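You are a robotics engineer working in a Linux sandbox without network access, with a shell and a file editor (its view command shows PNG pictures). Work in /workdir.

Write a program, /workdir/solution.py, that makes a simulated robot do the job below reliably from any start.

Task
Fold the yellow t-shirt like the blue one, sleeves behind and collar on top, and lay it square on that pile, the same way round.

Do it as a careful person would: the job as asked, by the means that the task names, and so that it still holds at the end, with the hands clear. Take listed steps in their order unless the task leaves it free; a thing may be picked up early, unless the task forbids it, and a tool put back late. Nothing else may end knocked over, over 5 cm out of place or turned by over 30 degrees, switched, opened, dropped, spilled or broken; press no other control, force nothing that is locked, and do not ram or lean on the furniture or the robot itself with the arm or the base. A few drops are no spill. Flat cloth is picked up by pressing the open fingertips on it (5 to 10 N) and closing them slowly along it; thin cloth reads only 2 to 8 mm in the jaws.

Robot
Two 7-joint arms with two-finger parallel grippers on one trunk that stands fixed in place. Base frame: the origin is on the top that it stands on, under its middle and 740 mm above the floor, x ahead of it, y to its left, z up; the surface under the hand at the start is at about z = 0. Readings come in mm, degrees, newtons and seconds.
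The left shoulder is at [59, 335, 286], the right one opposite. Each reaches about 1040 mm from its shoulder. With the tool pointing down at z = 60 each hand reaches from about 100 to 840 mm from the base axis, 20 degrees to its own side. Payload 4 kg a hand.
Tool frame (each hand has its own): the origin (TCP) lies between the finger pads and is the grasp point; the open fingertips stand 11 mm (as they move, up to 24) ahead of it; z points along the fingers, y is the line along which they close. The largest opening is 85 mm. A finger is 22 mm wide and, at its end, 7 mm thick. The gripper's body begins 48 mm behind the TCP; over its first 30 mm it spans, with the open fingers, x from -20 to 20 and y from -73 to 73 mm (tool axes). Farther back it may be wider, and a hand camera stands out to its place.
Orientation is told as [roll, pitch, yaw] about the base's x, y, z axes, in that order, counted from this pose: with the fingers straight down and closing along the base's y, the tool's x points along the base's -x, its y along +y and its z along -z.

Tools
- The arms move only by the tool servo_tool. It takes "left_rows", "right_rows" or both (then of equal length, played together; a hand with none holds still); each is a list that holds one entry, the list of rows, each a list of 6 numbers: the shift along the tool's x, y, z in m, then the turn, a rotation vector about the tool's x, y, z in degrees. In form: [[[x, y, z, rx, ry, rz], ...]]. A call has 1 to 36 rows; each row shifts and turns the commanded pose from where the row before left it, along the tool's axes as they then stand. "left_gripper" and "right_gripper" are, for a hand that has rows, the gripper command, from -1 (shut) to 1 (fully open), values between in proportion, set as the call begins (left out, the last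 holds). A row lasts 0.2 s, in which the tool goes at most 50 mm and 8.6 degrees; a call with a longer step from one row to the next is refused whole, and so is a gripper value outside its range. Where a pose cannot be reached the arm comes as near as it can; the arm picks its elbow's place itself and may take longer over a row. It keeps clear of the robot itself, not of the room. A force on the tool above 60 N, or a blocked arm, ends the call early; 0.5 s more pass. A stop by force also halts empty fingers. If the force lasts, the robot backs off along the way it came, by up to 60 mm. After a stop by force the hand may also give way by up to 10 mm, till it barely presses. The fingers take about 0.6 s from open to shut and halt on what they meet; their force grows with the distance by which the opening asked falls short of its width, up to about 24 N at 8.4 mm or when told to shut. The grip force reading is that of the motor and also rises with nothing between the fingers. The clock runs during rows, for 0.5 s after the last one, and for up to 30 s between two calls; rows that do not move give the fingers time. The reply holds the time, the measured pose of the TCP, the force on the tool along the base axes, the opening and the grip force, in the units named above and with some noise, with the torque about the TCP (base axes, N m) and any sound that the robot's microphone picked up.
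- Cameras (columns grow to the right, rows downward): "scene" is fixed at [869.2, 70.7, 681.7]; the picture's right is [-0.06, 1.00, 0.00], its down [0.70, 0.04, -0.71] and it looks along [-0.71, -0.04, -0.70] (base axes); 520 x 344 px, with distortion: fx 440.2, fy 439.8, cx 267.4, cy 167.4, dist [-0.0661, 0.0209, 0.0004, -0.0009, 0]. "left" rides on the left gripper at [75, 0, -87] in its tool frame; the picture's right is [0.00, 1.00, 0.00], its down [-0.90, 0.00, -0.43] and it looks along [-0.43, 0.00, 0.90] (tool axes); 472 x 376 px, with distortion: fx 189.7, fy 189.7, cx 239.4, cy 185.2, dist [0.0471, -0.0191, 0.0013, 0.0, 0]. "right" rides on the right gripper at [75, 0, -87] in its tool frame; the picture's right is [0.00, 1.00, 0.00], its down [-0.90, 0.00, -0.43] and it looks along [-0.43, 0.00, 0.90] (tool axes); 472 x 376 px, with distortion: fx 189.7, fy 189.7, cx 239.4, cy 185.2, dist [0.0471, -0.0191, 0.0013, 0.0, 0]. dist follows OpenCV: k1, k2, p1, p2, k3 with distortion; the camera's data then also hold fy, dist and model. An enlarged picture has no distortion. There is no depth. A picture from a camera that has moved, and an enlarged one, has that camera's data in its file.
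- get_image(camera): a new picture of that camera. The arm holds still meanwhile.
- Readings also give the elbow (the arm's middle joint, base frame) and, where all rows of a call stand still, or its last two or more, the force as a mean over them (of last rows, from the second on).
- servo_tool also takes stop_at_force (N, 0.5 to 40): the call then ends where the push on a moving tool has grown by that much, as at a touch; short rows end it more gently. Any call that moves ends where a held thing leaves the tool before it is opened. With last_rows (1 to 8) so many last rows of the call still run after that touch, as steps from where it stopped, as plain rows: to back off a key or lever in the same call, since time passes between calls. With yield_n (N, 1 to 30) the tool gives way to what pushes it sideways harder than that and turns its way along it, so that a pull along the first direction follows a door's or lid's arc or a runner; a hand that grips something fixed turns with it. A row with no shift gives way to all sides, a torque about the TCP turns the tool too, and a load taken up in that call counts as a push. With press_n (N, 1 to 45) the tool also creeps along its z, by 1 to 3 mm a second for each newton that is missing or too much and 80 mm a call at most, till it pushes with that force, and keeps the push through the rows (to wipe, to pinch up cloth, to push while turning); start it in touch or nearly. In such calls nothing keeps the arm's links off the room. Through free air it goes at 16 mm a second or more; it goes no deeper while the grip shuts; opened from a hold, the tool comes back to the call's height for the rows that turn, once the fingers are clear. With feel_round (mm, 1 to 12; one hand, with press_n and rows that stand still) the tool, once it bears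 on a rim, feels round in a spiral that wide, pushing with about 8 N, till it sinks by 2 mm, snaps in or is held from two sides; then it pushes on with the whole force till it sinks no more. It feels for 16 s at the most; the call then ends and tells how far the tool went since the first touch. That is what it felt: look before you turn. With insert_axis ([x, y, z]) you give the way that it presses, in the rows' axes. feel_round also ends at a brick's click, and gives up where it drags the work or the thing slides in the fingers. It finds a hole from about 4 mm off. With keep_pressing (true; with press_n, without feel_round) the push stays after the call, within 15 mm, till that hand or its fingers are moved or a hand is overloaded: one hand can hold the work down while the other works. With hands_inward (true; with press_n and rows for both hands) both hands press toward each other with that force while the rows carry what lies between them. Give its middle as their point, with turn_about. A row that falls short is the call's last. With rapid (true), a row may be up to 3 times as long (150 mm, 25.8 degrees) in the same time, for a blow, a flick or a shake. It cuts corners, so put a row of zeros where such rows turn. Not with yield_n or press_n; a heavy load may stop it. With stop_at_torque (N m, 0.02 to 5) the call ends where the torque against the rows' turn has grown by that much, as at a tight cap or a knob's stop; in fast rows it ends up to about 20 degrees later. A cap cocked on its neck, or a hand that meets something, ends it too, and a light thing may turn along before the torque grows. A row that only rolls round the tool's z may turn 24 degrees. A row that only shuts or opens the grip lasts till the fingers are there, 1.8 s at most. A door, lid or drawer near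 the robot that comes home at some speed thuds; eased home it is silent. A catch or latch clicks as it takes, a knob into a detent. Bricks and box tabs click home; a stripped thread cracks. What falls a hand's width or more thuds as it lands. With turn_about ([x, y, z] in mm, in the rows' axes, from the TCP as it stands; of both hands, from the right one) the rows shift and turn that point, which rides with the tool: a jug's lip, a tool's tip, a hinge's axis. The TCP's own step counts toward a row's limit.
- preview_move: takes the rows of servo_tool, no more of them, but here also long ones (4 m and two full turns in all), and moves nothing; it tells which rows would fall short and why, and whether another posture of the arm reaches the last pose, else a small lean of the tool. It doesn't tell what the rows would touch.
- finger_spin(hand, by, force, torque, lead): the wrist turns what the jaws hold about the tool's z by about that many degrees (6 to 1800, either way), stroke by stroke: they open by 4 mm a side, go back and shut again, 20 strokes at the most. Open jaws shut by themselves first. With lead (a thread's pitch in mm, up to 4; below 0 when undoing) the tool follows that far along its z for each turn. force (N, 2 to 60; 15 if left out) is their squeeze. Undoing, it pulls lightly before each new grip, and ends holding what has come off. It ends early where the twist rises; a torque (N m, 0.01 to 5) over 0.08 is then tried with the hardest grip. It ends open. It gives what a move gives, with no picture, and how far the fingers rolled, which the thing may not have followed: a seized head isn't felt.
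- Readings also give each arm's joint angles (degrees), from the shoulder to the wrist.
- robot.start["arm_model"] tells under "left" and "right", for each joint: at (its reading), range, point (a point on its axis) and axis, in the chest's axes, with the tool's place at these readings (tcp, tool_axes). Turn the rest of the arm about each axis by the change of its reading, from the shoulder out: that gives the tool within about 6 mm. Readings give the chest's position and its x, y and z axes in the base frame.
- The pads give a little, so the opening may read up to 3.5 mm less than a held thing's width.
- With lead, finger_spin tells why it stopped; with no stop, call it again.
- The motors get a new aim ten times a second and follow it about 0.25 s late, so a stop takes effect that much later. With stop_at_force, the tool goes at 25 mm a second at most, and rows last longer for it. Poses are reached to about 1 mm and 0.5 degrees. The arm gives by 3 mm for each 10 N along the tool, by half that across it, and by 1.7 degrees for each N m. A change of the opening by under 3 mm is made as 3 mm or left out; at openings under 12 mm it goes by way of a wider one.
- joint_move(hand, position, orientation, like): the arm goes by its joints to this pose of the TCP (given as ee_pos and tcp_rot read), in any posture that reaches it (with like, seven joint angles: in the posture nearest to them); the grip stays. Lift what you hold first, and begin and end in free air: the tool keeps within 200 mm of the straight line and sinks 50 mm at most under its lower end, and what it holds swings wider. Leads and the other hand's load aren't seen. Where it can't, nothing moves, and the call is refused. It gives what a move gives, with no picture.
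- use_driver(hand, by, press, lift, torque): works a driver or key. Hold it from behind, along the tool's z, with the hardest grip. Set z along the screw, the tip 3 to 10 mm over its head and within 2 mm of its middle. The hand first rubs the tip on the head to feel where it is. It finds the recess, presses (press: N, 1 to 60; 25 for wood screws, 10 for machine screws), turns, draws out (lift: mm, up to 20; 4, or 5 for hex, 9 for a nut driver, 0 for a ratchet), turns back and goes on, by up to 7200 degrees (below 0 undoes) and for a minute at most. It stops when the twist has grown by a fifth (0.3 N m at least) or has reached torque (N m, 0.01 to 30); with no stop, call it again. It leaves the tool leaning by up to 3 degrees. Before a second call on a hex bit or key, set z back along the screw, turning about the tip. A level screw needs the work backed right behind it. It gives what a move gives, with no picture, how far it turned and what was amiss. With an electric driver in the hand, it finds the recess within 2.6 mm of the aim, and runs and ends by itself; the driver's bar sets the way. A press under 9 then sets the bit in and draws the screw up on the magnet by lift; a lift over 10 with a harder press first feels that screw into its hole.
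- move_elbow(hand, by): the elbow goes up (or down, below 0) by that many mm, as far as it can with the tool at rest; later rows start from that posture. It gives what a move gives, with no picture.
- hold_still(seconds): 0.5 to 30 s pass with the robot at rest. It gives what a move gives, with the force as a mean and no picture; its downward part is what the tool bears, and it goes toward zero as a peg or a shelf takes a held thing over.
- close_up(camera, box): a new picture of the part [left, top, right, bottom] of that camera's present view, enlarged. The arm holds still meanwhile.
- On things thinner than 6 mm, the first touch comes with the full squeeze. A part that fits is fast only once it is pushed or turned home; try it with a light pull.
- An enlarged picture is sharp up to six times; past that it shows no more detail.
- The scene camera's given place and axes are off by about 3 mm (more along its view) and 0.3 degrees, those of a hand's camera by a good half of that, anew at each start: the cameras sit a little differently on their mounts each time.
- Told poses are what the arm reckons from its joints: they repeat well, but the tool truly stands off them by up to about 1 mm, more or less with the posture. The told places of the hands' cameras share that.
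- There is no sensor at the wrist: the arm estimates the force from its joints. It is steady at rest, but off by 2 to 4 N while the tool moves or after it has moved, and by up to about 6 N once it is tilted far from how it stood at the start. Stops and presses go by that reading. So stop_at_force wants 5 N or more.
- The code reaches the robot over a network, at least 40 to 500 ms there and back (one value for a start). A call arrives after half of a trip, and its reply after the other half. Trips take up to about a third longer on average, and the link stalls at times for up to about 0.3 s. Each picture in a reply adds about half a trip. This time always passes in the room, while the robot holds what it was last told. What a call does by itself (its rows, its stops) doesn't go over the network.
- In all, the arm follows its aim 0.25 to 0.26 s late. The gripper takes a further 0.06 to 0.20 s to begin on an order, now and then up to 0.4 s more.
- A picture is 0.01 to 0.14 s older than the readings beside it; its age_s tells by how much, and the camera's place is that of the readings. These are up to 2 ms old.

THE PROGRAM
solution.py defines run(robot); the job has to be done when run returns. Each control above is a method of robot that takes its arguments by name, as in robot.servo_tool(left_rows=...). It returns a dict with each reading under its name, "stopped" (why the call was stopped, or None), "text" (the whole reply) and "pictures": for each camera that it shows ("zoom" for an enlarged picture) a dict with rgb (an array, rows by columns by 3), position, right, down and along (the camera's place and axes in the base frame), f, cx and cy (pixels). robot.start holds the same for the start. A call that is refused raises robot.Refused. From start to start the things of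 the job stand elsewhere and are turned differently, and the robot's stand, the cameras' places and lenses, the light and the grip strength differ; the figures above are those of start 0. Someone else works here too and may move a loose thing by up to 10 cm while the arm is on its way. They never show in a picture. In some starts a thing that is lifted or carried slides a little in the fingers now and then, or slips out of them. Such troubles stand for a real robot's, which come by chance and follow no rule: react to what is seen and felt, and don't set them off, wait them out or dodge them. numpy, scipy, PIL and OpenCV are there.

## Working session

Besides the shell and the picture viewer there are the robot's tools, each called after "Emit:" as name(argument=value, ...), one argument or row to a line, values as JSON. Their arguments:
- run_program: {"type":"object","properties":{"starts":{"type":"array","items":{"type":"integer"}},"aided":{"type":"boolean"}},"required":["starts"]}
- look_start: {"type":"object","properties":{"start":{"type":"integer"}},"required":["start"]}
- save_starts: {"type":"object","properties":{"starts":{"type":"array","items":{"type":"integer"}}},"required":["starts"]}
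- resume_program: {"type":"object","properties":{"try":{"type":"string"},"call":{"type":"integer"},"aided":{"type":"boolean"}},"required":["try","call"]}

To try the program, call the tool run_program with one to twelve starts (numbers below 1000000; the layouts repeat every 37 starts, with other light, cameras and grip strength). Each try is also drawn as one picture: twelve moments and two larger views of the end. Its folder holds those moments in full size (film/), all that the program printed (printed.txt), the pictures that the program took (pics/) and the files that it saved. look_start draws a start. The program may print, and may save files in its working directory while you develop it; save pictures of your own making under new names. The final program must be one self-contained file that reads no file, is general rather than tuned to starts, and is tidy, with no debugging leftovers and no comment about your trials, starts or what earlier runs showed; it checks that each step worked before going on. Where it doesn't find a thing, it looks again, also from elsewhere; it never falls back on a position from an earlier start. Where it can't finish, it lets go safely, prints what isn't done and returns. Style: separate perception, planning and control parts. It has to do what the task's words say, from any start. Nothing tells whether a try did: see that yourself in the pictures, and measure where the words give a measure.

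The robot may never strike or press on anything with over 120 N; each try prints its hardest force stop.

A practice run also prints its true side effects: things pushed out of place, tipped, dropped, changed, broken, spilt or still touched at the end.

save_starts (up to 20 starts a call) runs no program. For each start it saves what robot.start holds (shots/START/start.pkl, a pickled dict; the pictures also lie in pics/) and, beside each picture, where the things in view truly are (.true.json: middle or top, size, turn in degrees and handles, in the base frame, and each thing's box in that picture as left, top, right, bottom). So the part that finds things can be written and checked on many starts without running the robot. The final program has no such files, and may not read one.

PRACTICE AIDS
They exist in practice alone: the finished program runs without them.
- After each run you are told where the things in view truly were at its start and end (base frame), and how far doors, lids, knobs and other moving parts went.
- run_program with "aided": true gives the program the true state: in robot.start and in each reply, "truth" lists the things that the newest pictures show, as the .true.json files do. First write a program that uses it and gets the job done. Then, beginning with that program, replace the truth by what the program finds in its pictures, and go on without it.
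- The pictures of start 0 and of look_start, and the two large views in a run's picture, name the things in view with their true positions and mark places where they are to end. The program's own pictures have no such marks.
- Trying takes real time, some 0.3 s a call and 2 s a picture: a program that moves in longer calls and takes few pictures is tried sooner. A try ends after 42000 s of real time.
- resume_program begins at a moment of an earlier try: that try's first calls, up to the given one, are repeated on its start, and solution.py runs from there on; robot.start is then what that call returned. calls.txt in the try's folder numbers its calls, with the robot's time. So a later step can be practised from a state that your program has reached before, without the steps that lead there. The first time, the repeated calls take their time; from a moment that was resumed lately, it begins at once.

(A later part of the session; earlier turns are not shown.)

View /workdir/tmp/a.png

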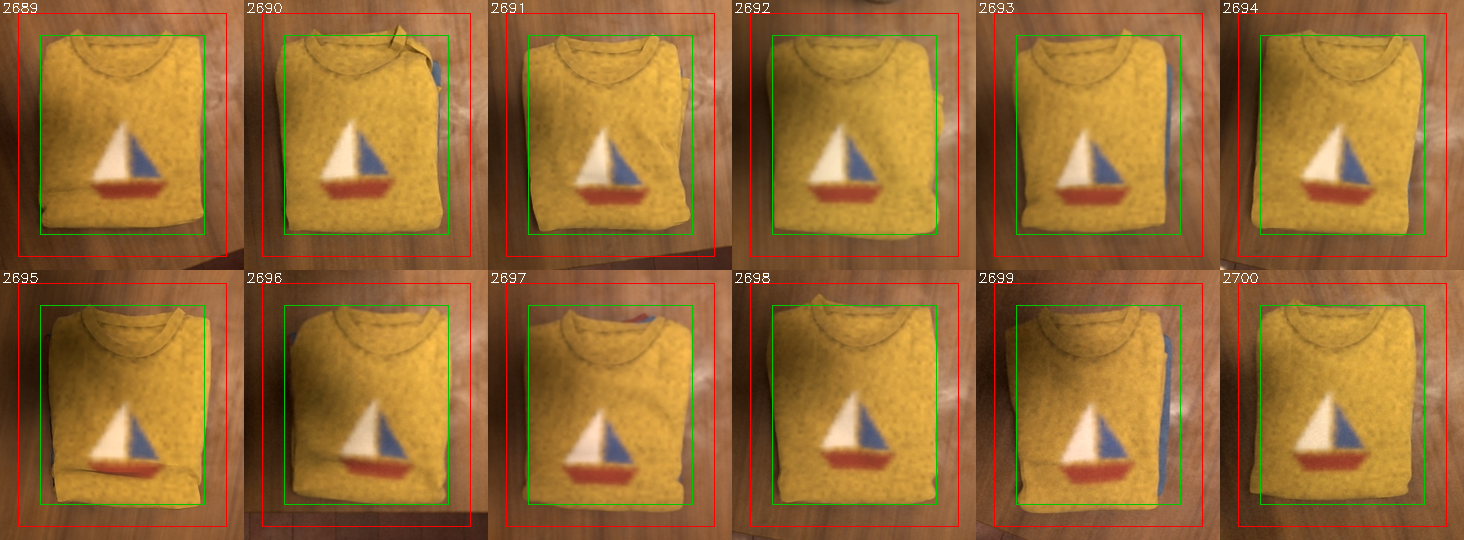

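Emit:
run_program(
  starts=[2668,2664,2665,2666,2667,2669,2670,2671,2672,2673,2674,2675],
)

```text
start 2668: the program ran to its end; ended at 357 s after 112 calls; force stops 0; side effects: none; picture: runs/054_start2668/film.png
truly, at the start (base frame, mm): yellow t-shirt middle [124.0, 154.0, 31.0], its own corners (two of the hem, then the upper outer ends) [[147.0, 176.0, 2.0], [118.0, 170.0, 1.0], [27.0, 196.0, 1.0], [189.0, 71.0, 2.0]], the middle of its top edge [102.0, 107.0, 2.0], 21% lying open
truly, at the end (base frame, mm): yellow t-shirt middle [-117.0, 494.0, 62.0], its own corners (two of the hem, then the upper outer ends) [[-118.0, 408.0, 50.0], [-215.0, 470.0, 50.0], [-105.0, 479.0, 62.0], [-128.0, 451.0, 54.0]], the middle of its top edge [-157.0, 430.0, 43.0], 25% lying open
The yellow shirt lies folded on the pile.

start 2664: the program ran to its end; ended at 313 s after 113 calls; force stops 0; side effects: none; picture: runs/054_start2664/film.png
truly, at the start (base frame, mm): yellow t-shirt middle [473.0, 36.0, 31.0], its own corners (two of the hem, then the upper outer ends) [[505.0, 41.0, 2.0], [478.0, 53.0, 1.0], [419.0, 128.0, 1.0], [476.0, -69.0, 2.0]], the middle of its top edge [427.0, 11.0, 2.0], 21% lying open; folded blue t-shirt middle [540.0, 350.0, 31.0], turned 64.0 degrees; folded red t-shirt middle [536.0, 356.0, 10.0], turned 61.0 degrees
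truly, at the end (base frame, mm): yellow t-shirt middle [553.0, 340.0, 56.0], its own corners (two of the hem, then the upper outer ends) [[467.0, 345.0, 47.0], [497.0, 417.0, 48.0], [497.0, 332.0, 51.0], [565.0, 380.0, 65.0]], the middle of its top edge [441.0, 383.0, 43.0], 28% lying open; folded blue t-shirt middle [540.0, 350.0, 31.0], turned 64.0 degrees; folded red t-shirt middle [536.0, 356.0, 10.0], turned 61.0 degrees
The yellow shirt lies folded on the pile.

start 2665: the program ran to its end; ended at 276 s after 99 calls; force stops 0; side effects: none; picture: runs/054_start2665/film.png
truly, at the start (base frame, mm): yellow t-shirt middle [290.0, -111.0, 31.0], its own corners (two of the hem, then the upper outer ends) [[322.0, -117.0, 2.0], [300.0, -96.0, 1.0], [271.0, -6.0, 1.0], [258.0, -211.0, 2.0]], the middle of its top edge [239.0, -119.0, 2.0], 21% lying open; folded blue t-shirt middle [532.0, 50.0, 31.0], turned 31.0 degrees; folded red t-shirt middle [535.0, 63.0, 10.0], turned 29.0 degrees
truly, at the end (base frame, mm): yellow t-shirt middle [533.0, 38.0, 57.0], its own corners (two of the hem, then the upper outer ends) [[475.0, 90.0, 49.0], [520.0, 115.0, 50.0], [500.0, 72.0, 59.0], [549.0, 72.0, 67.0]], the middle of its top edge [457.0, 130.0, 43.0], 27% lying open
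The yellow shirt lies folded on the pile.

start 2666: the program ran to its end; ended at 284 s after 98 calls; force stops 0; side effects: none; picture: runs/054_start2666/film.png
truly, at the start (base frame, mm): yellow t-shirt middle [257.0, -110.0, 31.0], its own corners (two of the hem, then the upper outer ends) [[281.0, -89.0, 2.0], [252.0, -93.0, 1.0], [162.0, -61.0, 1.0], [316.0, -197.0, 2.0]], the middle of its top edge [231.0, -155.0, 2.0], 21% lying open
truly, at the end (base frame, mm): yellow t-shirt middle [292.0, 308.0, 55.0], its own corners (two of the hem, then the upper outer ends) [[208.0, 298.0, 47.0], [219.0, 356.0, 47.0], [228.0, 277.0, 59.0], [279.0, 325.0, 61.0]], the middle of its top edge [176.0, 342.0, 42.0], 28% lying open; folded blue t-shirt middle [285.0, 308.0, 31.0], turned 75.0 degrees; folded red t-shirt middle [278.0, 319.0, 10.0], turned 72.0 degrees
The yellow shirt lies folded on the pile.

start 2667: the program ran to its end; ended at 647 s after 212 calls; force stops 0; side effects: none; picture: runs/054_start2667/film.png
truly, at the start (base frame, mm): yellow t-shirt middle [360.0, 15.0, 31.0], its own corners (two of the hem, then the upper outer ends) [[392.0, 18.0, 2.0], [366.0, 32.0, 1.0], [312.0, 110.0, 1.0], [357.0, -89.0, 2.0]], the middle of its top edge [313.0, -7.0, 2.0], 21% lying open; folded blue t-shirt middle [313.0, 337.0, 31.0], turned 64.0 degrees; folded red t-shirt middle [308.0, 344.0, 10.0], turned 61.0 degrees
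truly, at the end (base frame, mm): yellow t-shirt middle [327.0, 337.0, 60.0], its own corners (two of the hem, then the upper outer ends) [[237.0, 351.0, 44.0], [269.0, 384.0, 49.0], [287.0, 334.0, 59.0], [320.0, 369.0, 69.0]], the middle of its top edge [216.0, 374.0, 43.0], 25% lying open; folded blue t-shirt middle [313.0, 337.0, 31.0], turned 64.0 degrees; folded red t-shirt middle [308.0, 344.0, 10.0], turned 61.0 degrees
The yellow shirt lies folded on the pile.

start 2669: the program ran to its end; ended at 254 s after 99 calls; force stops 0; side effects: none; picture: runs/054_start2669/film.png
truly, at the start (base frame, mm): yellow t-shirt middle [272.0, -130.0, 31.0], its own corners (two of the hem, then the upper outer ends) [[302.0, -141.0, 2.0], [284.0, -117.0, 1.0], [270.0, -23.0, 1.0], [223.0, -222.0, 2.0]], the middle of its top edge [219.0, -129.0, 2.0], 21% lying open; folded blue t-shirt middle [521.0, 77.0, 31.0], turned 14.0 degrees; folded red t-shirt middle [525.0, 84.0, 10.0], turned 12.0 degrees
truly, at the end (base frame, mm): yellow t-shirt middle [518.0, 61.0, 58.0], its own corners (two of the hem, then the upper outer ends) [[488.0, 130.0, 49.0], [567.0, 168.0, 46.0], [492.0, 97.0, 63.0], [505.0, 104.0, 70.0]], the middle of its top edge [469.0, 163.0, 43.0], 28% lying open
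The yellow shirt lies folded on the pile.

start 2670: the program ran to its end; ended at 275 s after 102 calls; force stops 0; side effects: none; picture: runs/054_start2670/film.png
truly, at the start (base frame, mm): yellow t-shirt middle [334.0, -18.0, 31.0], its own corners (two of the hem, then the upper outer ends) [[362.0, -2.0, 2.0], [332.0, -1.0, 1.0], [250.0, 47.0, 1.0], [376.0, -114.0, 2.0]], the middle of its top edge [301.0, -59.0, 2.0], 21% lying open; folded blue t-shirt middle [354.0, 398.0, 31.0], turned 93.0 degrees; folded red t-shirt middle [342.0, 404.0, 10.0], turned 90.0 degrees
truly, at the end (base frame, mm): yellow t-shirt middle [361.0, 401.0, 56.0], its own corners (two of the hem, then the upper outer ends) [[283.0, 364.0, 50.0], [293.0, 437.0, 57.0], [294.0, 419.0, 67.0], [332.0, 433.0, 63.0]], the middle of its top edge [237.0, 401.0, 42.0], 28% lying open; folded blue t-shirt middle [354.0, 398.0, 31.0], turned 93.0 degrees; folded red t-shirt middle [342.0, 405.0, 10.0], turned 90.0 degrees
The yellow shirt lies folded on the pile.

start 2671: the program ran to its end; ended at 280 s after 98 calls; force stops 0; side effects: none; picture: runs/054_start2671/film.png
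truly, at the start (base frame, mm): yellow t-shirt middle [288.0, -134.0, 31.0], its own corners (two of the hem, then the upper outer ends) [[309.0, -159.0, 2.0], [305.0, -129.0, 1.0], [336.0, -40.0, 1.0], [201.0, -194.0, 2.0]], the middle of its top edge [242.0, -109.0, 2.0], 21% lying open; folded blue t-shirt middle [518.0, 11.0, 31.0], turned 54.0 degrees; folded red t-shirt middle [509.0, 21.0, 10.0], turned 51.0 degrees
truly, at the end (base frame, mm): yellow t-shirt middle [525.0, 4.0, 56.0], its own corners (two of the hem, then the upper outer ends) [[431.0, 16.0, 47.0], [476.0, 70.0, 55.0], [530.0, 54.0, 62.0], [483.0, 45.0, 60.0]], the middle of its top edge [425.0, 61.0, 43.0], 26% lying open
The yellow shirt lies folded on the pile.

start 2672: the program ran to its end; ended at 287 s after 101 calls; force stops 0; side effects: none; picture: runs/054_start2672/film.png
truly, at the start (base frame, mm): yellow t-shirt middle [321.0, -125.0, 31.0], its own corners (two of the hem, then the upper outer ends) [[349.0, -110.0, 2.0], [320.0, -108.0, 1.0], [239.0, -58.0, 1.0], [360.0, -223.0, 2.0]], the middle of its top edge [287.0, -165.0, 2.0], 21% lying open; folded blue t-shirt middle [318.0, 286.0, 31.0], turned 85.0 degrees; folded red t-shirt middle [308.0, 299.0, 10.0], turned 83.0 degrees
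truly, at the end (base frame, mm): yellow t-shirt middle [329.0, 285.0, 56.0], its own corners (two of the hem, then the upper outer ends) [[239.0, 276.0, 48.0], [247.0, 337.0, 49.0], [295.0, 261.0, 56.0], [275.0, 283.0, 68.0]], the middle of its top edge [212.0, 274.0, 43.0], 27% lying open; folded blue t-shirt middle [318.0, 286.0, 31.0], turned 85.0 degrees; folded red t-shirt middle [309.0, 300.0, 10.0], turned 82.0 degrees
The yellow shirt lies folded on the pile.

start 2673: the program ran to its end; ended at 317 s after 104 calls; force stops 0; side effects: none; picture: runs/054_start2673/film.png
truly, at the start (base frame, mm): yellow t-shirt middle [445.0, -13.0, 31.0], its own corners (two of the hem, then the upper outer ends) [[476.0, -3.0, 2.0], [447.0, 5.0, 1.0], [379.0, 71.0, 1.0], [464.0, -116.0, 2.0]], the middle of its top edge [403.0, -44.0, 2.0], 21% lying open; folded blue t-shirt middle [409.0, 364.0, 31.0], turned 85.0 degrees; folded red t-shirt middle [399.0, 377.0, 10.0], turned 82.0 degrees
truly, at the end (base frame, mm): yellow t-shirt middle [424.0, 359.0, 55.0], its own corners (two of the hem, then the upper outer ends) [[351.0, 327.0, 57.0], [339.0, 426.0, 49.0], [374.0, 342.0, 56.0], [420.0, 387.0, 59.0]], the middle of its top edge [304.0, 361.0, 43.0], 29% lying open; folded blue t-shirt middle [409.0, 364.0, 31.0], turned 85.0 degrees; folded red t-shirt middle [399.0, 377.0, 10.0], turned 82.0 degrees
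The yellow shirt lies folded on the pile.

start 2674: the program ran to its end; ended at 302 s after 114 calls; force stops 0; side effects: none; picture: runs/054_start2674/film.png
truly, at the start (base frame, mm): yellow t-shirt middle [262.0, -13.0, 31.0], its own corners (two of the hem, then the upper outer ends) [[293.0, -24.0, 2.0], [274.0, 0.0, 1.0], [258.0, 93.0, 1.0], [216.0, -107.0, 2.0]], the middle of its top edge [210.0, -13.0, 2.0], 21% lying open; folded blue t-shirt middle [639.0, 234.0, 31.0], turned 45.0 degrees; folded red t-shirt middle [637.0, 247.0, 10.0], turned 43.0 degrees
truly, at the end (base frame, mm): yellow t-shirt middle [641.0, 231.0, 55.0], its own corners (two of the hem, then the upper outer ends) [[559.0, 261.0, 49.0], [616.0, 328.0, 46.0], [591.0, 233.0, 54.0], [639.0, 291.0, 62.0]], the middle of its top edge [553.0, 308.0, 42.0], 28% lying open
The yellow shirt lies folded on the pile.

start 2675: the program ran to its end; ended at 284 s after 101 calls; force stops 0; side effects: none; picture: runs/054_start2675/film.png
truly, at the start (base frame, mm): yellow t-shirt middle [315.0, 33.0, 31.0], its own corners (two of the hem, then the upper outer ends) [[347.0, 36.0, 2.0], [321.0, 50.0, 1.0], [267.0, 128.0, 1.0], [312.0, -71.0, 2.0]], the middle of its top edge [268.0, 12.0, 2.0], 21% lying open; folded blue t-shirt middle [276.0, 425.0, 31.0], turned 86.0 degrees
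truly, at the end (base frame, mm): yellow t-shirt middle [287.0, 428.0, 57.0], its own corners (two of the hem, then the upper outer ends) [[205.0, 419.0, 55.0], [207.0, 464.0, 47.0], [249.0, 446.0, 50.0], [249.0, 382.0, 65.0]], the middle of its top edge [175.0, 418.0, 44.0], 25% lying open; folded blue t-shirt middle [276.0, 425.0, 31.0], turned 86.0 degrees; folded red t-shirt middle [266.0, 438.0, 10.0], turned 83.0 degrees
The yellow shirt lies folded on the pile.
```

```bash
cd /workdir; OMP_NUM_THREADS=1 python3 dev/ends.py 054
```

```text
2664 L0 size [182. 228.] edges [ 2.  2. -1.  7.] turn 2 out 6 wrinkles 6
2665 L1 size [176. 224.] edges [-7. -6. -9.  4.] turn 7 out 6 wrinkles 5
2666 L2 size [179. 228.] edges [ 7. -3. 10.  1.] turn -2 out 7 wrinkles 4
2667 L3 size [163. 224.] edges [15. -0.  3.  3.] turn 5 out 4 wrinkles 14
2668 L4 size [181. 216.] edges [ 5.  1. 12. -5.] turn 2 out 14 wrinkles 124
2669 L5 size [186. 217.] edges [-5.  1.  1.  3.] turn 4 out 9 wrinkles 57
2670 L6 size [175. 229.] edges [  3. -12.  -1.  -5.] turn -1 out 6 wrinkles 10
2671 L7 size [172. 220.] edges [-6. -3. -5.  0.] turn 9 out 10 wrinkles 1
2672 L8 size [182. 223.] edges [ 2. -1.  2.  4.] turn 2 out 7 wrinkles 12
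2673 L9 size [184. 230.] edges [-8.  3.  5. 13.] turn 2 out 10 wrinkles 14
2674 L10 size [185. 223.] edges [-2. -5.  3. -5.] turn 2 out 5 wrinkles 18
2675 L11 size [168. 219.] edges [ 9.  1. -0.  0.] turn 4 out 6 wrinkles 58
```

View /workdir/tmp/a.png

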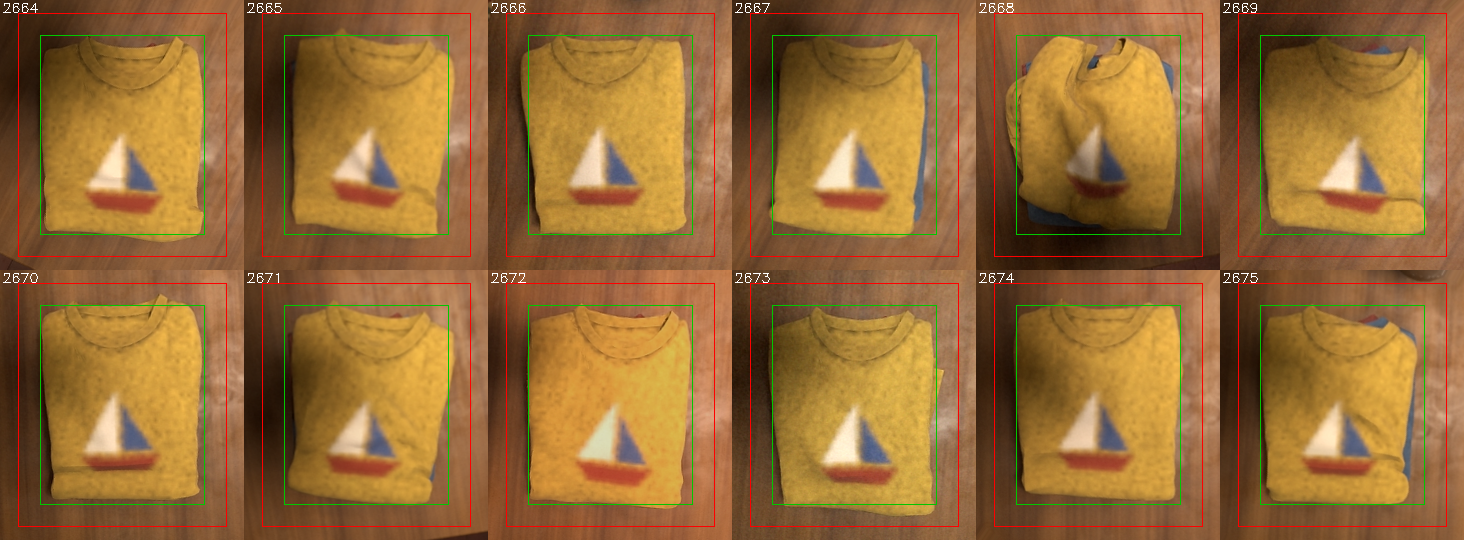

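```bash
cd /workdir && cmp solution.py tmp/final_053.py && echo same && wc -l src/*.py && cat src/50_job.py
```

```text
same
  107 src/00_head.py
  430 src/10_see.py
  273 src/20_arm.py
  190 src/30_moves.py
  230 src/35_choose.py
  158 src/40_arms.py
  374 src/50_job.py
 1762 total


# ================================================================ control: handling the cloth

class Stuck(Exception):
    """The job cannot be finished."""


class Hands:
    """Carries out planned moves with the cloth, and checks by sight and touch that they take."""

    def __init__(self, arms, workplace):
        self.arms, self.workplace = arms, workplace
        self.baulked = False  # the last move was given up because the cloth or the pile seemed to have been moved
        self.blocked = False  # it was given up because an arm could not follow it
        self.knocks = 0  # moves that were stopped by force

    def take(self, move, plan, outline, height):
        """Go to the cloth and pinch it. Tells whether every hand holds it."""
        arms, work = self.arms, self.workplace
        self.blocked = not arms.travel({hand: poses[0] for hand, poses in plan.poses.items()}, plan.joints)
        self.baulked = not self.blocked and not self.baulked and not all(
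            lies_as_before(arms.picture(hand), poses[PINCH, :2], outline, height, work.table, work.pile)
            for hand, poses in plan.poses.items())
        if self.blocked or self.baulked:
            return False
        for deeper in (0, 1.5):
            poses = {hand: poses[PINCH] - np.r_[0, 0, deeper, 0, 0, 0] for hand, poses in plan.poses.items()}
            lowered = any(not arms.glide(plan.part(1, PINCH), 70, move.opening) for _ in range(2))
            self.blocked = not (lowered and self.pinch(poses, move.opening))
            if self.blocked:
                break
            if self.holding(plan.poses, move.thickness):
                return True
            thin = self.holding(plan.poses)
            arms.glide({hand: [arms.aim[hand] + (0, 0, rise, 0, 0, 0) for rise in (2, 4, 6)] for hand in plan.poses},
                       opening=move.opening)
            if thin:
                break
        arms.glide(plan.part(0, 1), 70)
        return False

    def pinch(self, poses, opening):
        """Press the open fingertips on the cloth and close them. Tells whether they got down to it."""
        arms = self.arms
        if len(poses) == 1:
            # A single hand may meet the pile or thick cloth, so it feels its way down.
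            if arms.glide({hand: [pose] for hand, pose in poses.items()}, 15, stop_at_force=12):
                poses = {hand: arms.aim[hand] for hand in poses}
        elif arms.glide({hand: [pose] for hand, pose in poses.items()}, 15):
            return False
        # The fingers lengthen as they close, so the hands ease up meanwhile.
        rises = np.array([-0.5, -1, -0.5, 0, 0.5]) + (opening - 34) / 6 * np.array([0.5, 1, 1, 1, 1])
        thick = {hand: 0.3 * max(arms.force(hand)[2] - 10, 0) for hand in poses}
        arms.glide({hand: [pose + (0, 0, rise + thick[hand], 0, 0, 0) for rise in rises]
                    for hand, pose in poses.items()}, opening=0, rapid=False)
        return True

    def holding(self, hands, thickness=THINNEST):
        return all(thickness < self.arms.width(hand) < 20 for hand in hands)

    def lead(self, move, plan, first, last):
        """Carry the cloth along a part of the plan. Tells whether it is still held; if not, it has been put down."""
        arms = self.arms
        stopped = arms.glide(plan.part(first, last), move.stride)
        if not stopped and self.holding(plan.poses):
            return True
        print("A move was broken off:", stopped or "the cloth left the fingers")
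        self.blocked = self.holding(plan.poses)
        reached = PINCH + np.argmin(sum(length(poses[PINCH:last, :3] - arms.aim[hand][:3])
                                        for hand, poses in plan.poses.items()))
        if move.opens_out and not self.holding(plan.poses):
            arms.glide({hand: poses[min(reached + 1, len(poses) + RELEASE - 1):RELEASE]
                        for hand, poses in plan.poses.items()}, move.stride)
        else:
            arms.glide({hand: [*poses[reached:PINCH:-1], poses[PINCH] + (0, 0, 15, 0, 0, 0)]
                        for hand, poses in plan.poses.items()}, move.stride)
        arms.lift_off(plan.poses)
        self.knocks += "force" in (stopped or "")
        if self.knocks > 2:
            raise Stuck("the hands keep meeting something that is in their way")
        return False

    def let_go(self, plan):
        if self.arms.glide(plan.part(RELEASE), 75, RELEASE_OPENING):
            self.arms.lift_off(plan.poses)

    def stretch(self, choice):
        """Lift the cloth and move the hands apart till it is taut, less far if their hold is weak.

        The rest of the plan is fitted to that width. Tells whether the cloth is still held.
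        """
        arms, move, plan = self.arms, choice.move, choice.plan
        if not self.lead(move, plan, PINCH + 1, STRETCH):
            return False
        one, other = plan.poses.values()
        narrow, wide = (distance(one[step, :2], other[step, :2]) for step in (STRETCH - 1, STRETCH))
        weak = min(arms.grip_force(hand) for hand in plan.poses) < 15
        share = max((wide - 55 * weak - narrow) / (wide - narrow), 0.1)
        taut = arms.glide({hand: [poses[STRETCH - 1] * (1 - share) + poses[STRETCH] * share]
                           for hand, poses in plan.poses.items()}, stop_at_force=5)
        if taut or weak:
            half = distance(*(arms.aim[hand][:2] for hand in plan.poses)) / 2 - (6 if taut else 0)
            lay = short_lay(choice.frame, move.tracks[0, -1, 3] - 90, half, move.tracks[0, -1, 2])
            starts = {hand: (arms.aim[hand], arms.joints(hand)) for hand in plan.poses}
            rest = Move(tracks_of(lay[:1] + lay)).plan(starts).part(1)
            plan.poses = {hand: np.vstack([poses[:STRETCH], rest[hand]]) for hand, poses in plan.poses.items()}
        return True

    def perform(self, choice, outline, height=3.0):
        """Tells whether the move was made to its end."""
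        move, plan = choice.move, choice.plan
        if not self.take(move, plan, outline, height) or move.stretches and not self.stretch(choice):
            return False
        if not self.lead(move, plan, STRETCH if move.stretches else PINCH + 1, RELEASE):
            return False
        self.let_go(plan)
        return True


# ================================================================ control: the job

# Poses of the left hand, mirrored for the right one, from which the table is surveyed: from ahead, then the sides.
SURVEYS = np.array([(310, 170, 540, 0, 20, 0), (270, 230, 500, 0, 26, 0), (150, 500, 520, 90, 0, 20)], float)
BEGINNINGS, LAST_BEGINNING = 4, 1600.0  # how often the folding is begun at most, and till what time on the clock
HOPELESS = 138.0  # cost of a place for folding at which two of the moves cannot be made


class Setback(Exception):
    """The shirt does not lie as the next step needs it."""


class Job:
    def __init__(self, arms):
        self.arms = arms
        self.hands = self.table = self.workplace = None
        self.place = None  # where the shirt is thought to be
        self.leeway = 1.0  # grows with each new beginning

    # ---- looking

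    def survey(self, pose):
        self.arms.travel({"left": pose, "right": pose * (1, -1, 1, -1, 1, -1)})
        return [self.arms.picture(camera) for camera in (*HANDS, "scene")]

    def search(self, colour, known=None, pictures=None):
        """Places where cloth of this colour may be, looking from further viewpoints as long as more are asked for."""
        if known is not None:
            yield known
        table = self.table if colour == "yellow" else None
        for pose in SURVEYS:
            yield from find_patches(pictures or self.survey(pose), colour, table)[:3]
            pictures = None

    def look_at_pile(self, place, choice=0, radius=210):
        return see_pile(self.arms.look_down(place, radius, PILE_HEIGHT, choice), place, radius)

    def find_pile(self, known=None, pictures=None):
        for choice in (0, 1):
            for place in self.search("blue", known, pictures):
                pile = self.look_at_pile(place, choice)
                if pile and distance(pile.origin, place) > 45:
                    pile = self.look_at_pile(pile.origin, choice) or pile
                if pile:
                    return pile
        raise Stuck("the pile of folded shirts is not to be seen")

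    def check_pile(self):
        """Look at the pile again; if it has been moved, plan the work anew."""
        known = self.workplace.pile
        pile = self.look_at_pile(known.origin) or self.look_at_pile(known.origin, 1, 290) or known
        if abs(known.local(pile.world(PILE_CORNERS)) - PILE_CORNERS).max() > 20:
            pile = self.look_at_pile(pile.origin) or pile
            self.workplace.arrange(pile)
            if not self.workplace.roomy(HOPELESS):
                raise Stuck("the pile has been moved and leaves no room to fold the shirt")
        return pile

    def find_workplace(self, pile, pictures):
        """The table round the pile; it is surveyed from elsewhere if its edges do not show or leave little room."""
        found = None
        for pose in SURVEYS[:2]:
            table, pictures = find_table((pictures or self.survey(pose))[:2], pile.world(PILE_CORNERS)), None
            workplace = None if table is None else Workplace(table, pile)
            if workplace and workplace.roomy(HOPELESS):
                found = workplace
                if found.roomy(HOPELESS / 2):
                    break
        if found is None:
            raise Stuck("no room to fold the shirt is to be seen on the table")
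        return found

    def look_round(self):
        pictures = self.survey(SURVEYS[0])
        self.workplace = self.find_workplace(self.find_pile(pictures=pictures), pictures)
        self.table, self.hands = self.workplace.table, Hands(self.arms, self.workplace)
        self.place = next(self.search("yellow", pictures=pictures), None)

    def look_at_shirt(self, radius, height=3.0):
        if self.hands.baulked:
            self.check_pile()
        for place in self.search("yellow", self.place):
            shirt = None
            for choice in (0, 0, 1):
                picture = self.arms.look_down(place, radius, height, choice)
                shirt = see_shirt(picture, place, radius, height, self.table if height < PILE_HEIGHT else None) or shirt
                if shirt is None or shirt.whole:
                    break
                place, size = cv2.minEnclosingCircle(shirt.outline.astype(np.float32))
                place, radius = np.array(place), min(size + 70, 340)
            if shirt:
                self.place = middle(shirt.outline)
                return shirt
        raise Stuck("the yellow shirt is not to be seen")

    def fits(self, shirt, frame, sides, strict=False):
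        """The shirt's frame, if it lies face down as it should with these sides folded."""
        frame, flaw = fit_pattern(shirt.outline, sides, frame)
        return frame if flaw < self.leeway * (0.65 if strict else 1) and not shirt.face_up else None

    # ---- laying the shirt flat

    def put_down(self, choice, shirt, height=6.0):
        """Lift the shirt and lay it in a frame. Tells where the hands let go, or None if the move failed."""
        if self.hands.perform(choice, shirt.outline, height):
            self.place = choice.frame.world((0, (SHORT_RUN if choice.move.stretches else BODY_LENGTH) * 0.47))
            return [self.arms.aim[hand][:2] for hand in choice.plan.poses]
        if self.hands.blocked:
            self.workplace.shun(choice.frame)
        return [] if self.hands.baulked else None

    def spread_by_tips(self, shirt, held):
        """Lift the shirt by two tips and put it down more open."""
        pairs = [pair for pair in tip_pairs(shirt.outline, held) if self.workplace.pinch_cost(pair) < 5]
        for tips in pairs[:4]:
            choice = self.workplace.choose_spread(tips, 180, 70)
            if choice.feasible:
                return self.put_down(choice, shirt, 10)
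        return None

    def pull_open(self, shirt, turn):
        """Lift the shirt by one point, so that its folds fall out, and put it down."""
        pinches = self.workplace.single_pinches(shirt.outline)
        for point, height in pinches[turn % 3:] + pinches[:turn % 3]:
            choice = self.workplace.choose_pull(point, height, unit(middle(shirt.outline) - point))
            if choice.feasible:
                held = self.put_down(choice, shirt, height + 10)
                return held if held or height else []
        raise Stuck("the shirt lies where no hand can pinch it")

    def can_fold(self, shirt, frame):
        work = self.workplace
        folds = [work.choose_side_fold(shirt.outline, frame, side) for side in (-1, 1)] + [work.choose_half_fold(frame)]
        return all(choice.feasible and choice.plan.cost < FEASIBLE - 1 for choice in folds)

    def lay_flat(self, tangled):
        """Bring the shirt to lie flat and face down where it can be folded. Tells its frame and how it looks."""
        expected, turned_over, at_pile = None, False, False
        held = None if tangled else []
        lays = spreads = shakes = 0
        for turn in range(30):
            on_pile = self.place is not None and distance(self.place, self.workplace.pile.origin) < 60
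            shirt = self.look_at_shirt(325 if turn else 220, 3 + PILE_HEIGHT * on_pile)
            was_at_pile, at_pile = at_pile, self.workplace.gap_to_pile(shirt.outline) == 0
            if was_at_pile and not at_pile:
                self.check_pile()
            if expected:
                # A lay that turns the shirt over tends to leave wrinkles, so it has to fit more closely.
                frame = self.fits(shirt, expected, (), strict=turned_over)
                if frame is None:
                    self.leeway += 0.05
                elif self.can_fold(shirt, frame):
                    return frame, shirt
                else:
                    self.workplace.shun(expected)
            hem, expected = find_hem(shirt.outline), None
            choice = self.workplace.choose_by_hem(shirt, *hem, lays, spreads) if hem else Choice()
            if choice.feasible:
                lays, spreads = (0, spreads + 1) if choice.move.stretches else (lays + 1, 0)
                held = self.put_down(choice, shirt) or []
                expected, turned_over = choice.frame if held and lays else None, shirt.face_up
            else:
                lays, spreads, shakes = 0, 0, shakes + 1
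                by_one_point = held is None or shakes % 8 == 0
                held = self.pull_open(shirt, turn) if by_one_point else self.spread_by_tips(shirt, held)
        raise Stuck("the shirt would not lie flat")

    # ---- folding

    def fold(self, frame, shirt, sides):
        """Make the next fold, these sides being done; look at the shirt first unless it is given. Tells its frame."""
        for _ in range(3):
            if shirt is None:
                shirt = self.look_at_shirt(315 if len(sides) < 2 else 275, 3 + 3 * len(sides))
                frame = self.fits(shirt, frame, sides)
            if frame is None:
                raise Setback("a fold came out crooked")
            if len(sides) < 2:
                choice = self.workplace.choose_side_fold(shirt.outline, frame, -1 if sides else 1)
            else:
                choice = self.workplace.choose_half_fold(frame, *hem_of_strip(shirt.outline, frame))
            if not choice.feasible:
                break
            if self.hands.perform(choice, shirt.outline):
                return frame
            shirt = None
        self.workplace.shun(frame)
        raise Setback("a fold could not be made")

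    def fold_up(self, tangled):
        frame, shirt = self.lay_flat(tangled)
        for sides in ((), (1,), (1, -1)):
            frame, shirt = self.fold(frame, shirt, sides), None
        self.place = frame.world((0, FOLDED_LENGTH / 2))
        return frame

    # ---- piling

    def look_at_folded(self, frame, face_up):
        """The folded shirt, a frame at its middle that is turned like the given one, and its size."""
        shirt = self.look_at_shirt(190, 15 + PILE_HEIGHT * face_up)
        found, size, flaw = see_folded(shirt.outline, frame)
        if flaw > (1 if face_up else self.leeway + 0.2):
            raise Setback("the folded shirt is not square")
        aside, along = found.local(shirt.print_place)
        if shirt.face_up != face_up or face_up and (abs(aside) > 35 or along < 0):
            raise Setback("the folded shirt is not the right way round")
        return shirt, found, size

    def put_on_pile(self, frame):
        """Turn the folded shirt over on to the pile. Tells the pile's frame."""
        for bite, thickness in ((19, 4.2), (25, 4.2), (22, 4.2), (25, THINNEST)):
            pile = self.check_pile()
            shirt, frame, size = self.look_at_folded(frame, False)
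            collar = frame.moved(0, -size[1] / 2)
            choice = self.workplace.choose_carry(collar, pile, size[1], size[0] / 2 - 22, bite, thickness)
            if not choice.feasible:
                break
            if self.hands.perform(choice, shirt.outline, 15):
                self.place = pile.origin
                return pile
        self.workplace.shun(collar)
        raise Setback("the folded shirt could not be carried to the pile")

    def inspect(self, pile):
        shirt, frame, size = self.look_at_folded(pile, True)
        corners = pile.local(frame.world(CORNERS * (size + ROUNDING)))
        if len(shirt.blue) > 300 or abs(corners - PILE_CORNERS).max() > 25:
            raise Setback("the folded shirt does not lie square on the pile")
        below_collar = length(frame.moved(0, -size[1] / 2).local(shirt.wrinkles) / (75, 68)) > 1
        if below_collar.sum() > 120:
            raise Setback("the folded shirt is not smooth")

    def do(self):
        self.look_round()
        for beginning in range(1, BEGINNINGS + 1):
            try:
                return self.inspect(self.put_on_pile(self.fold_up(tangled=beginning > 1)))
            except Setback as setback:
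                if beginning == BEGINNINGS or self.arms.clock() > LAST_BEGINNING:
                    raise Stuck(setback) from setback
                print("Beginning again:", setback)
                self.leeway += 0.15
                self.check_pile()


def run(robot):
    arms = Arms(robot)
    try:
        Job(arms).do()
        print("The yellow shirt lies folded on the pile.")
    except (Stuck, robot.Refused) as trouble:
        print("Not done: the yellow shirt is not folded and square on the pile, because", trouble)
    arms.withdraw()
```

```bash
cd /workdir; ls; cat dev/ends.py
```

```text
dev
pics
runs
shots
solution.py
src
src_bak1
src_bak10
src_bak11
src_bak2
src_bak3
src_bak4
src_bak5
src_bak6
src_bak7
src_bak8
src_bak9
src_turnover
start0
tmp
"""ends.py RUN: last enlarged picture of each try, seen from above in the true frame of the pile (green; red = +25 mm)"""
import sys,re,glob,json,pickle,os
exec(open('src/00_head.py').read()+open('src/10_see.py').read())
if not os.path.exists('tmp/piles.pkl'):
    P={}
    for f in sorted(glob.glob('runs/*/log.txt')):
        m=re.search(r'pic \w+ .* \(\[(\S+), (\S+), \S+\], (\S+)\)',open(f).read())
        if m and 'start' in f:
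            try: P.setdefault(int(re.search(r'start(\d+)',f)[1])%37,tuple(map(float,m.groups())))
            except: pass
    pickle.dump(P,open('tmp/piles.pkl','wb'))
P=pickle.load(open('tmp/piles.pkl','rb'))
def load(f):
    p=json.load(open(f[:-3]+'json')); p['rgb']=cv2.imread(f)[...,::-1].copy(); return p
if __name__=='__main__':
  T=[]
  for d in sorted(sum((glob.glob('runs/%s_start*'%a) for a in sys.argv[1:]),[])):
    n=int(re.search(r'start(\d+)',d)[1]); x,y,yaw=P[n%37]; pile=Frame(np.array([x,y]),yaw-90)
    p=load(sorted(glob.glob(d+'/pics/*zoom.png'),key=lambda f:int(f.split('/')[-1].split('_')[0]))[-1])
    s=see_shirt(p,pile.origin,190,57); f,size,flaw=see_folded(s.outline,pile); uv=pile.local(s.outline)
    out=(abs(f.local(s.outline))-size/2).max(); edges=np.r_[uv.min(0)+PILE_SIZE/2,uv.max(0)-PILE_SIZE/2]
    w=(length(f.moved(0,-size[1]/2).local(s.wrinkles)/(75,68))>1).sum()
    print(n,'L%d'%(n%37),'size',size.round(),'edges',edges.round(),'turn %.0f out %.0f wrinkles %d'%(nearest_turn(f.angle-pile.angle,0),out,w))
    g=Grid((0,0),1,1); uu,vv=np.meshgrid(np.arange(-140,140,1.15),np.arange(-155,155,1.15)); g.points=pile.world(np.stack([-uu,vv],-1)); rgb,_=g.sample(p,57)
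    im=np.ascontiguousarray(np.clip(rgb*220/np.percentile(rgb,98),0,255).astype('u1')[...,::-1])
    for m,c in ((0,(0,200,0)),(25,(0,0,255))): cv2.rectangle(im,*[tuple(np.round((k*(PILE_SIZE/2+m)+(140,155))/1.15).astype(int).tolist()) for k in(-1,1)],c,1)
    cv2.putText(im,str(n),(2,12),0,.45,(255,255,255)); T.append(im)
  while len(T)%6: T.append(T[0]*0)
  cv2.imwrite('tmp/a.png',np.vstack([np.hstack(T[i:i+6]) for i in range(0,len(T),6)]))
```

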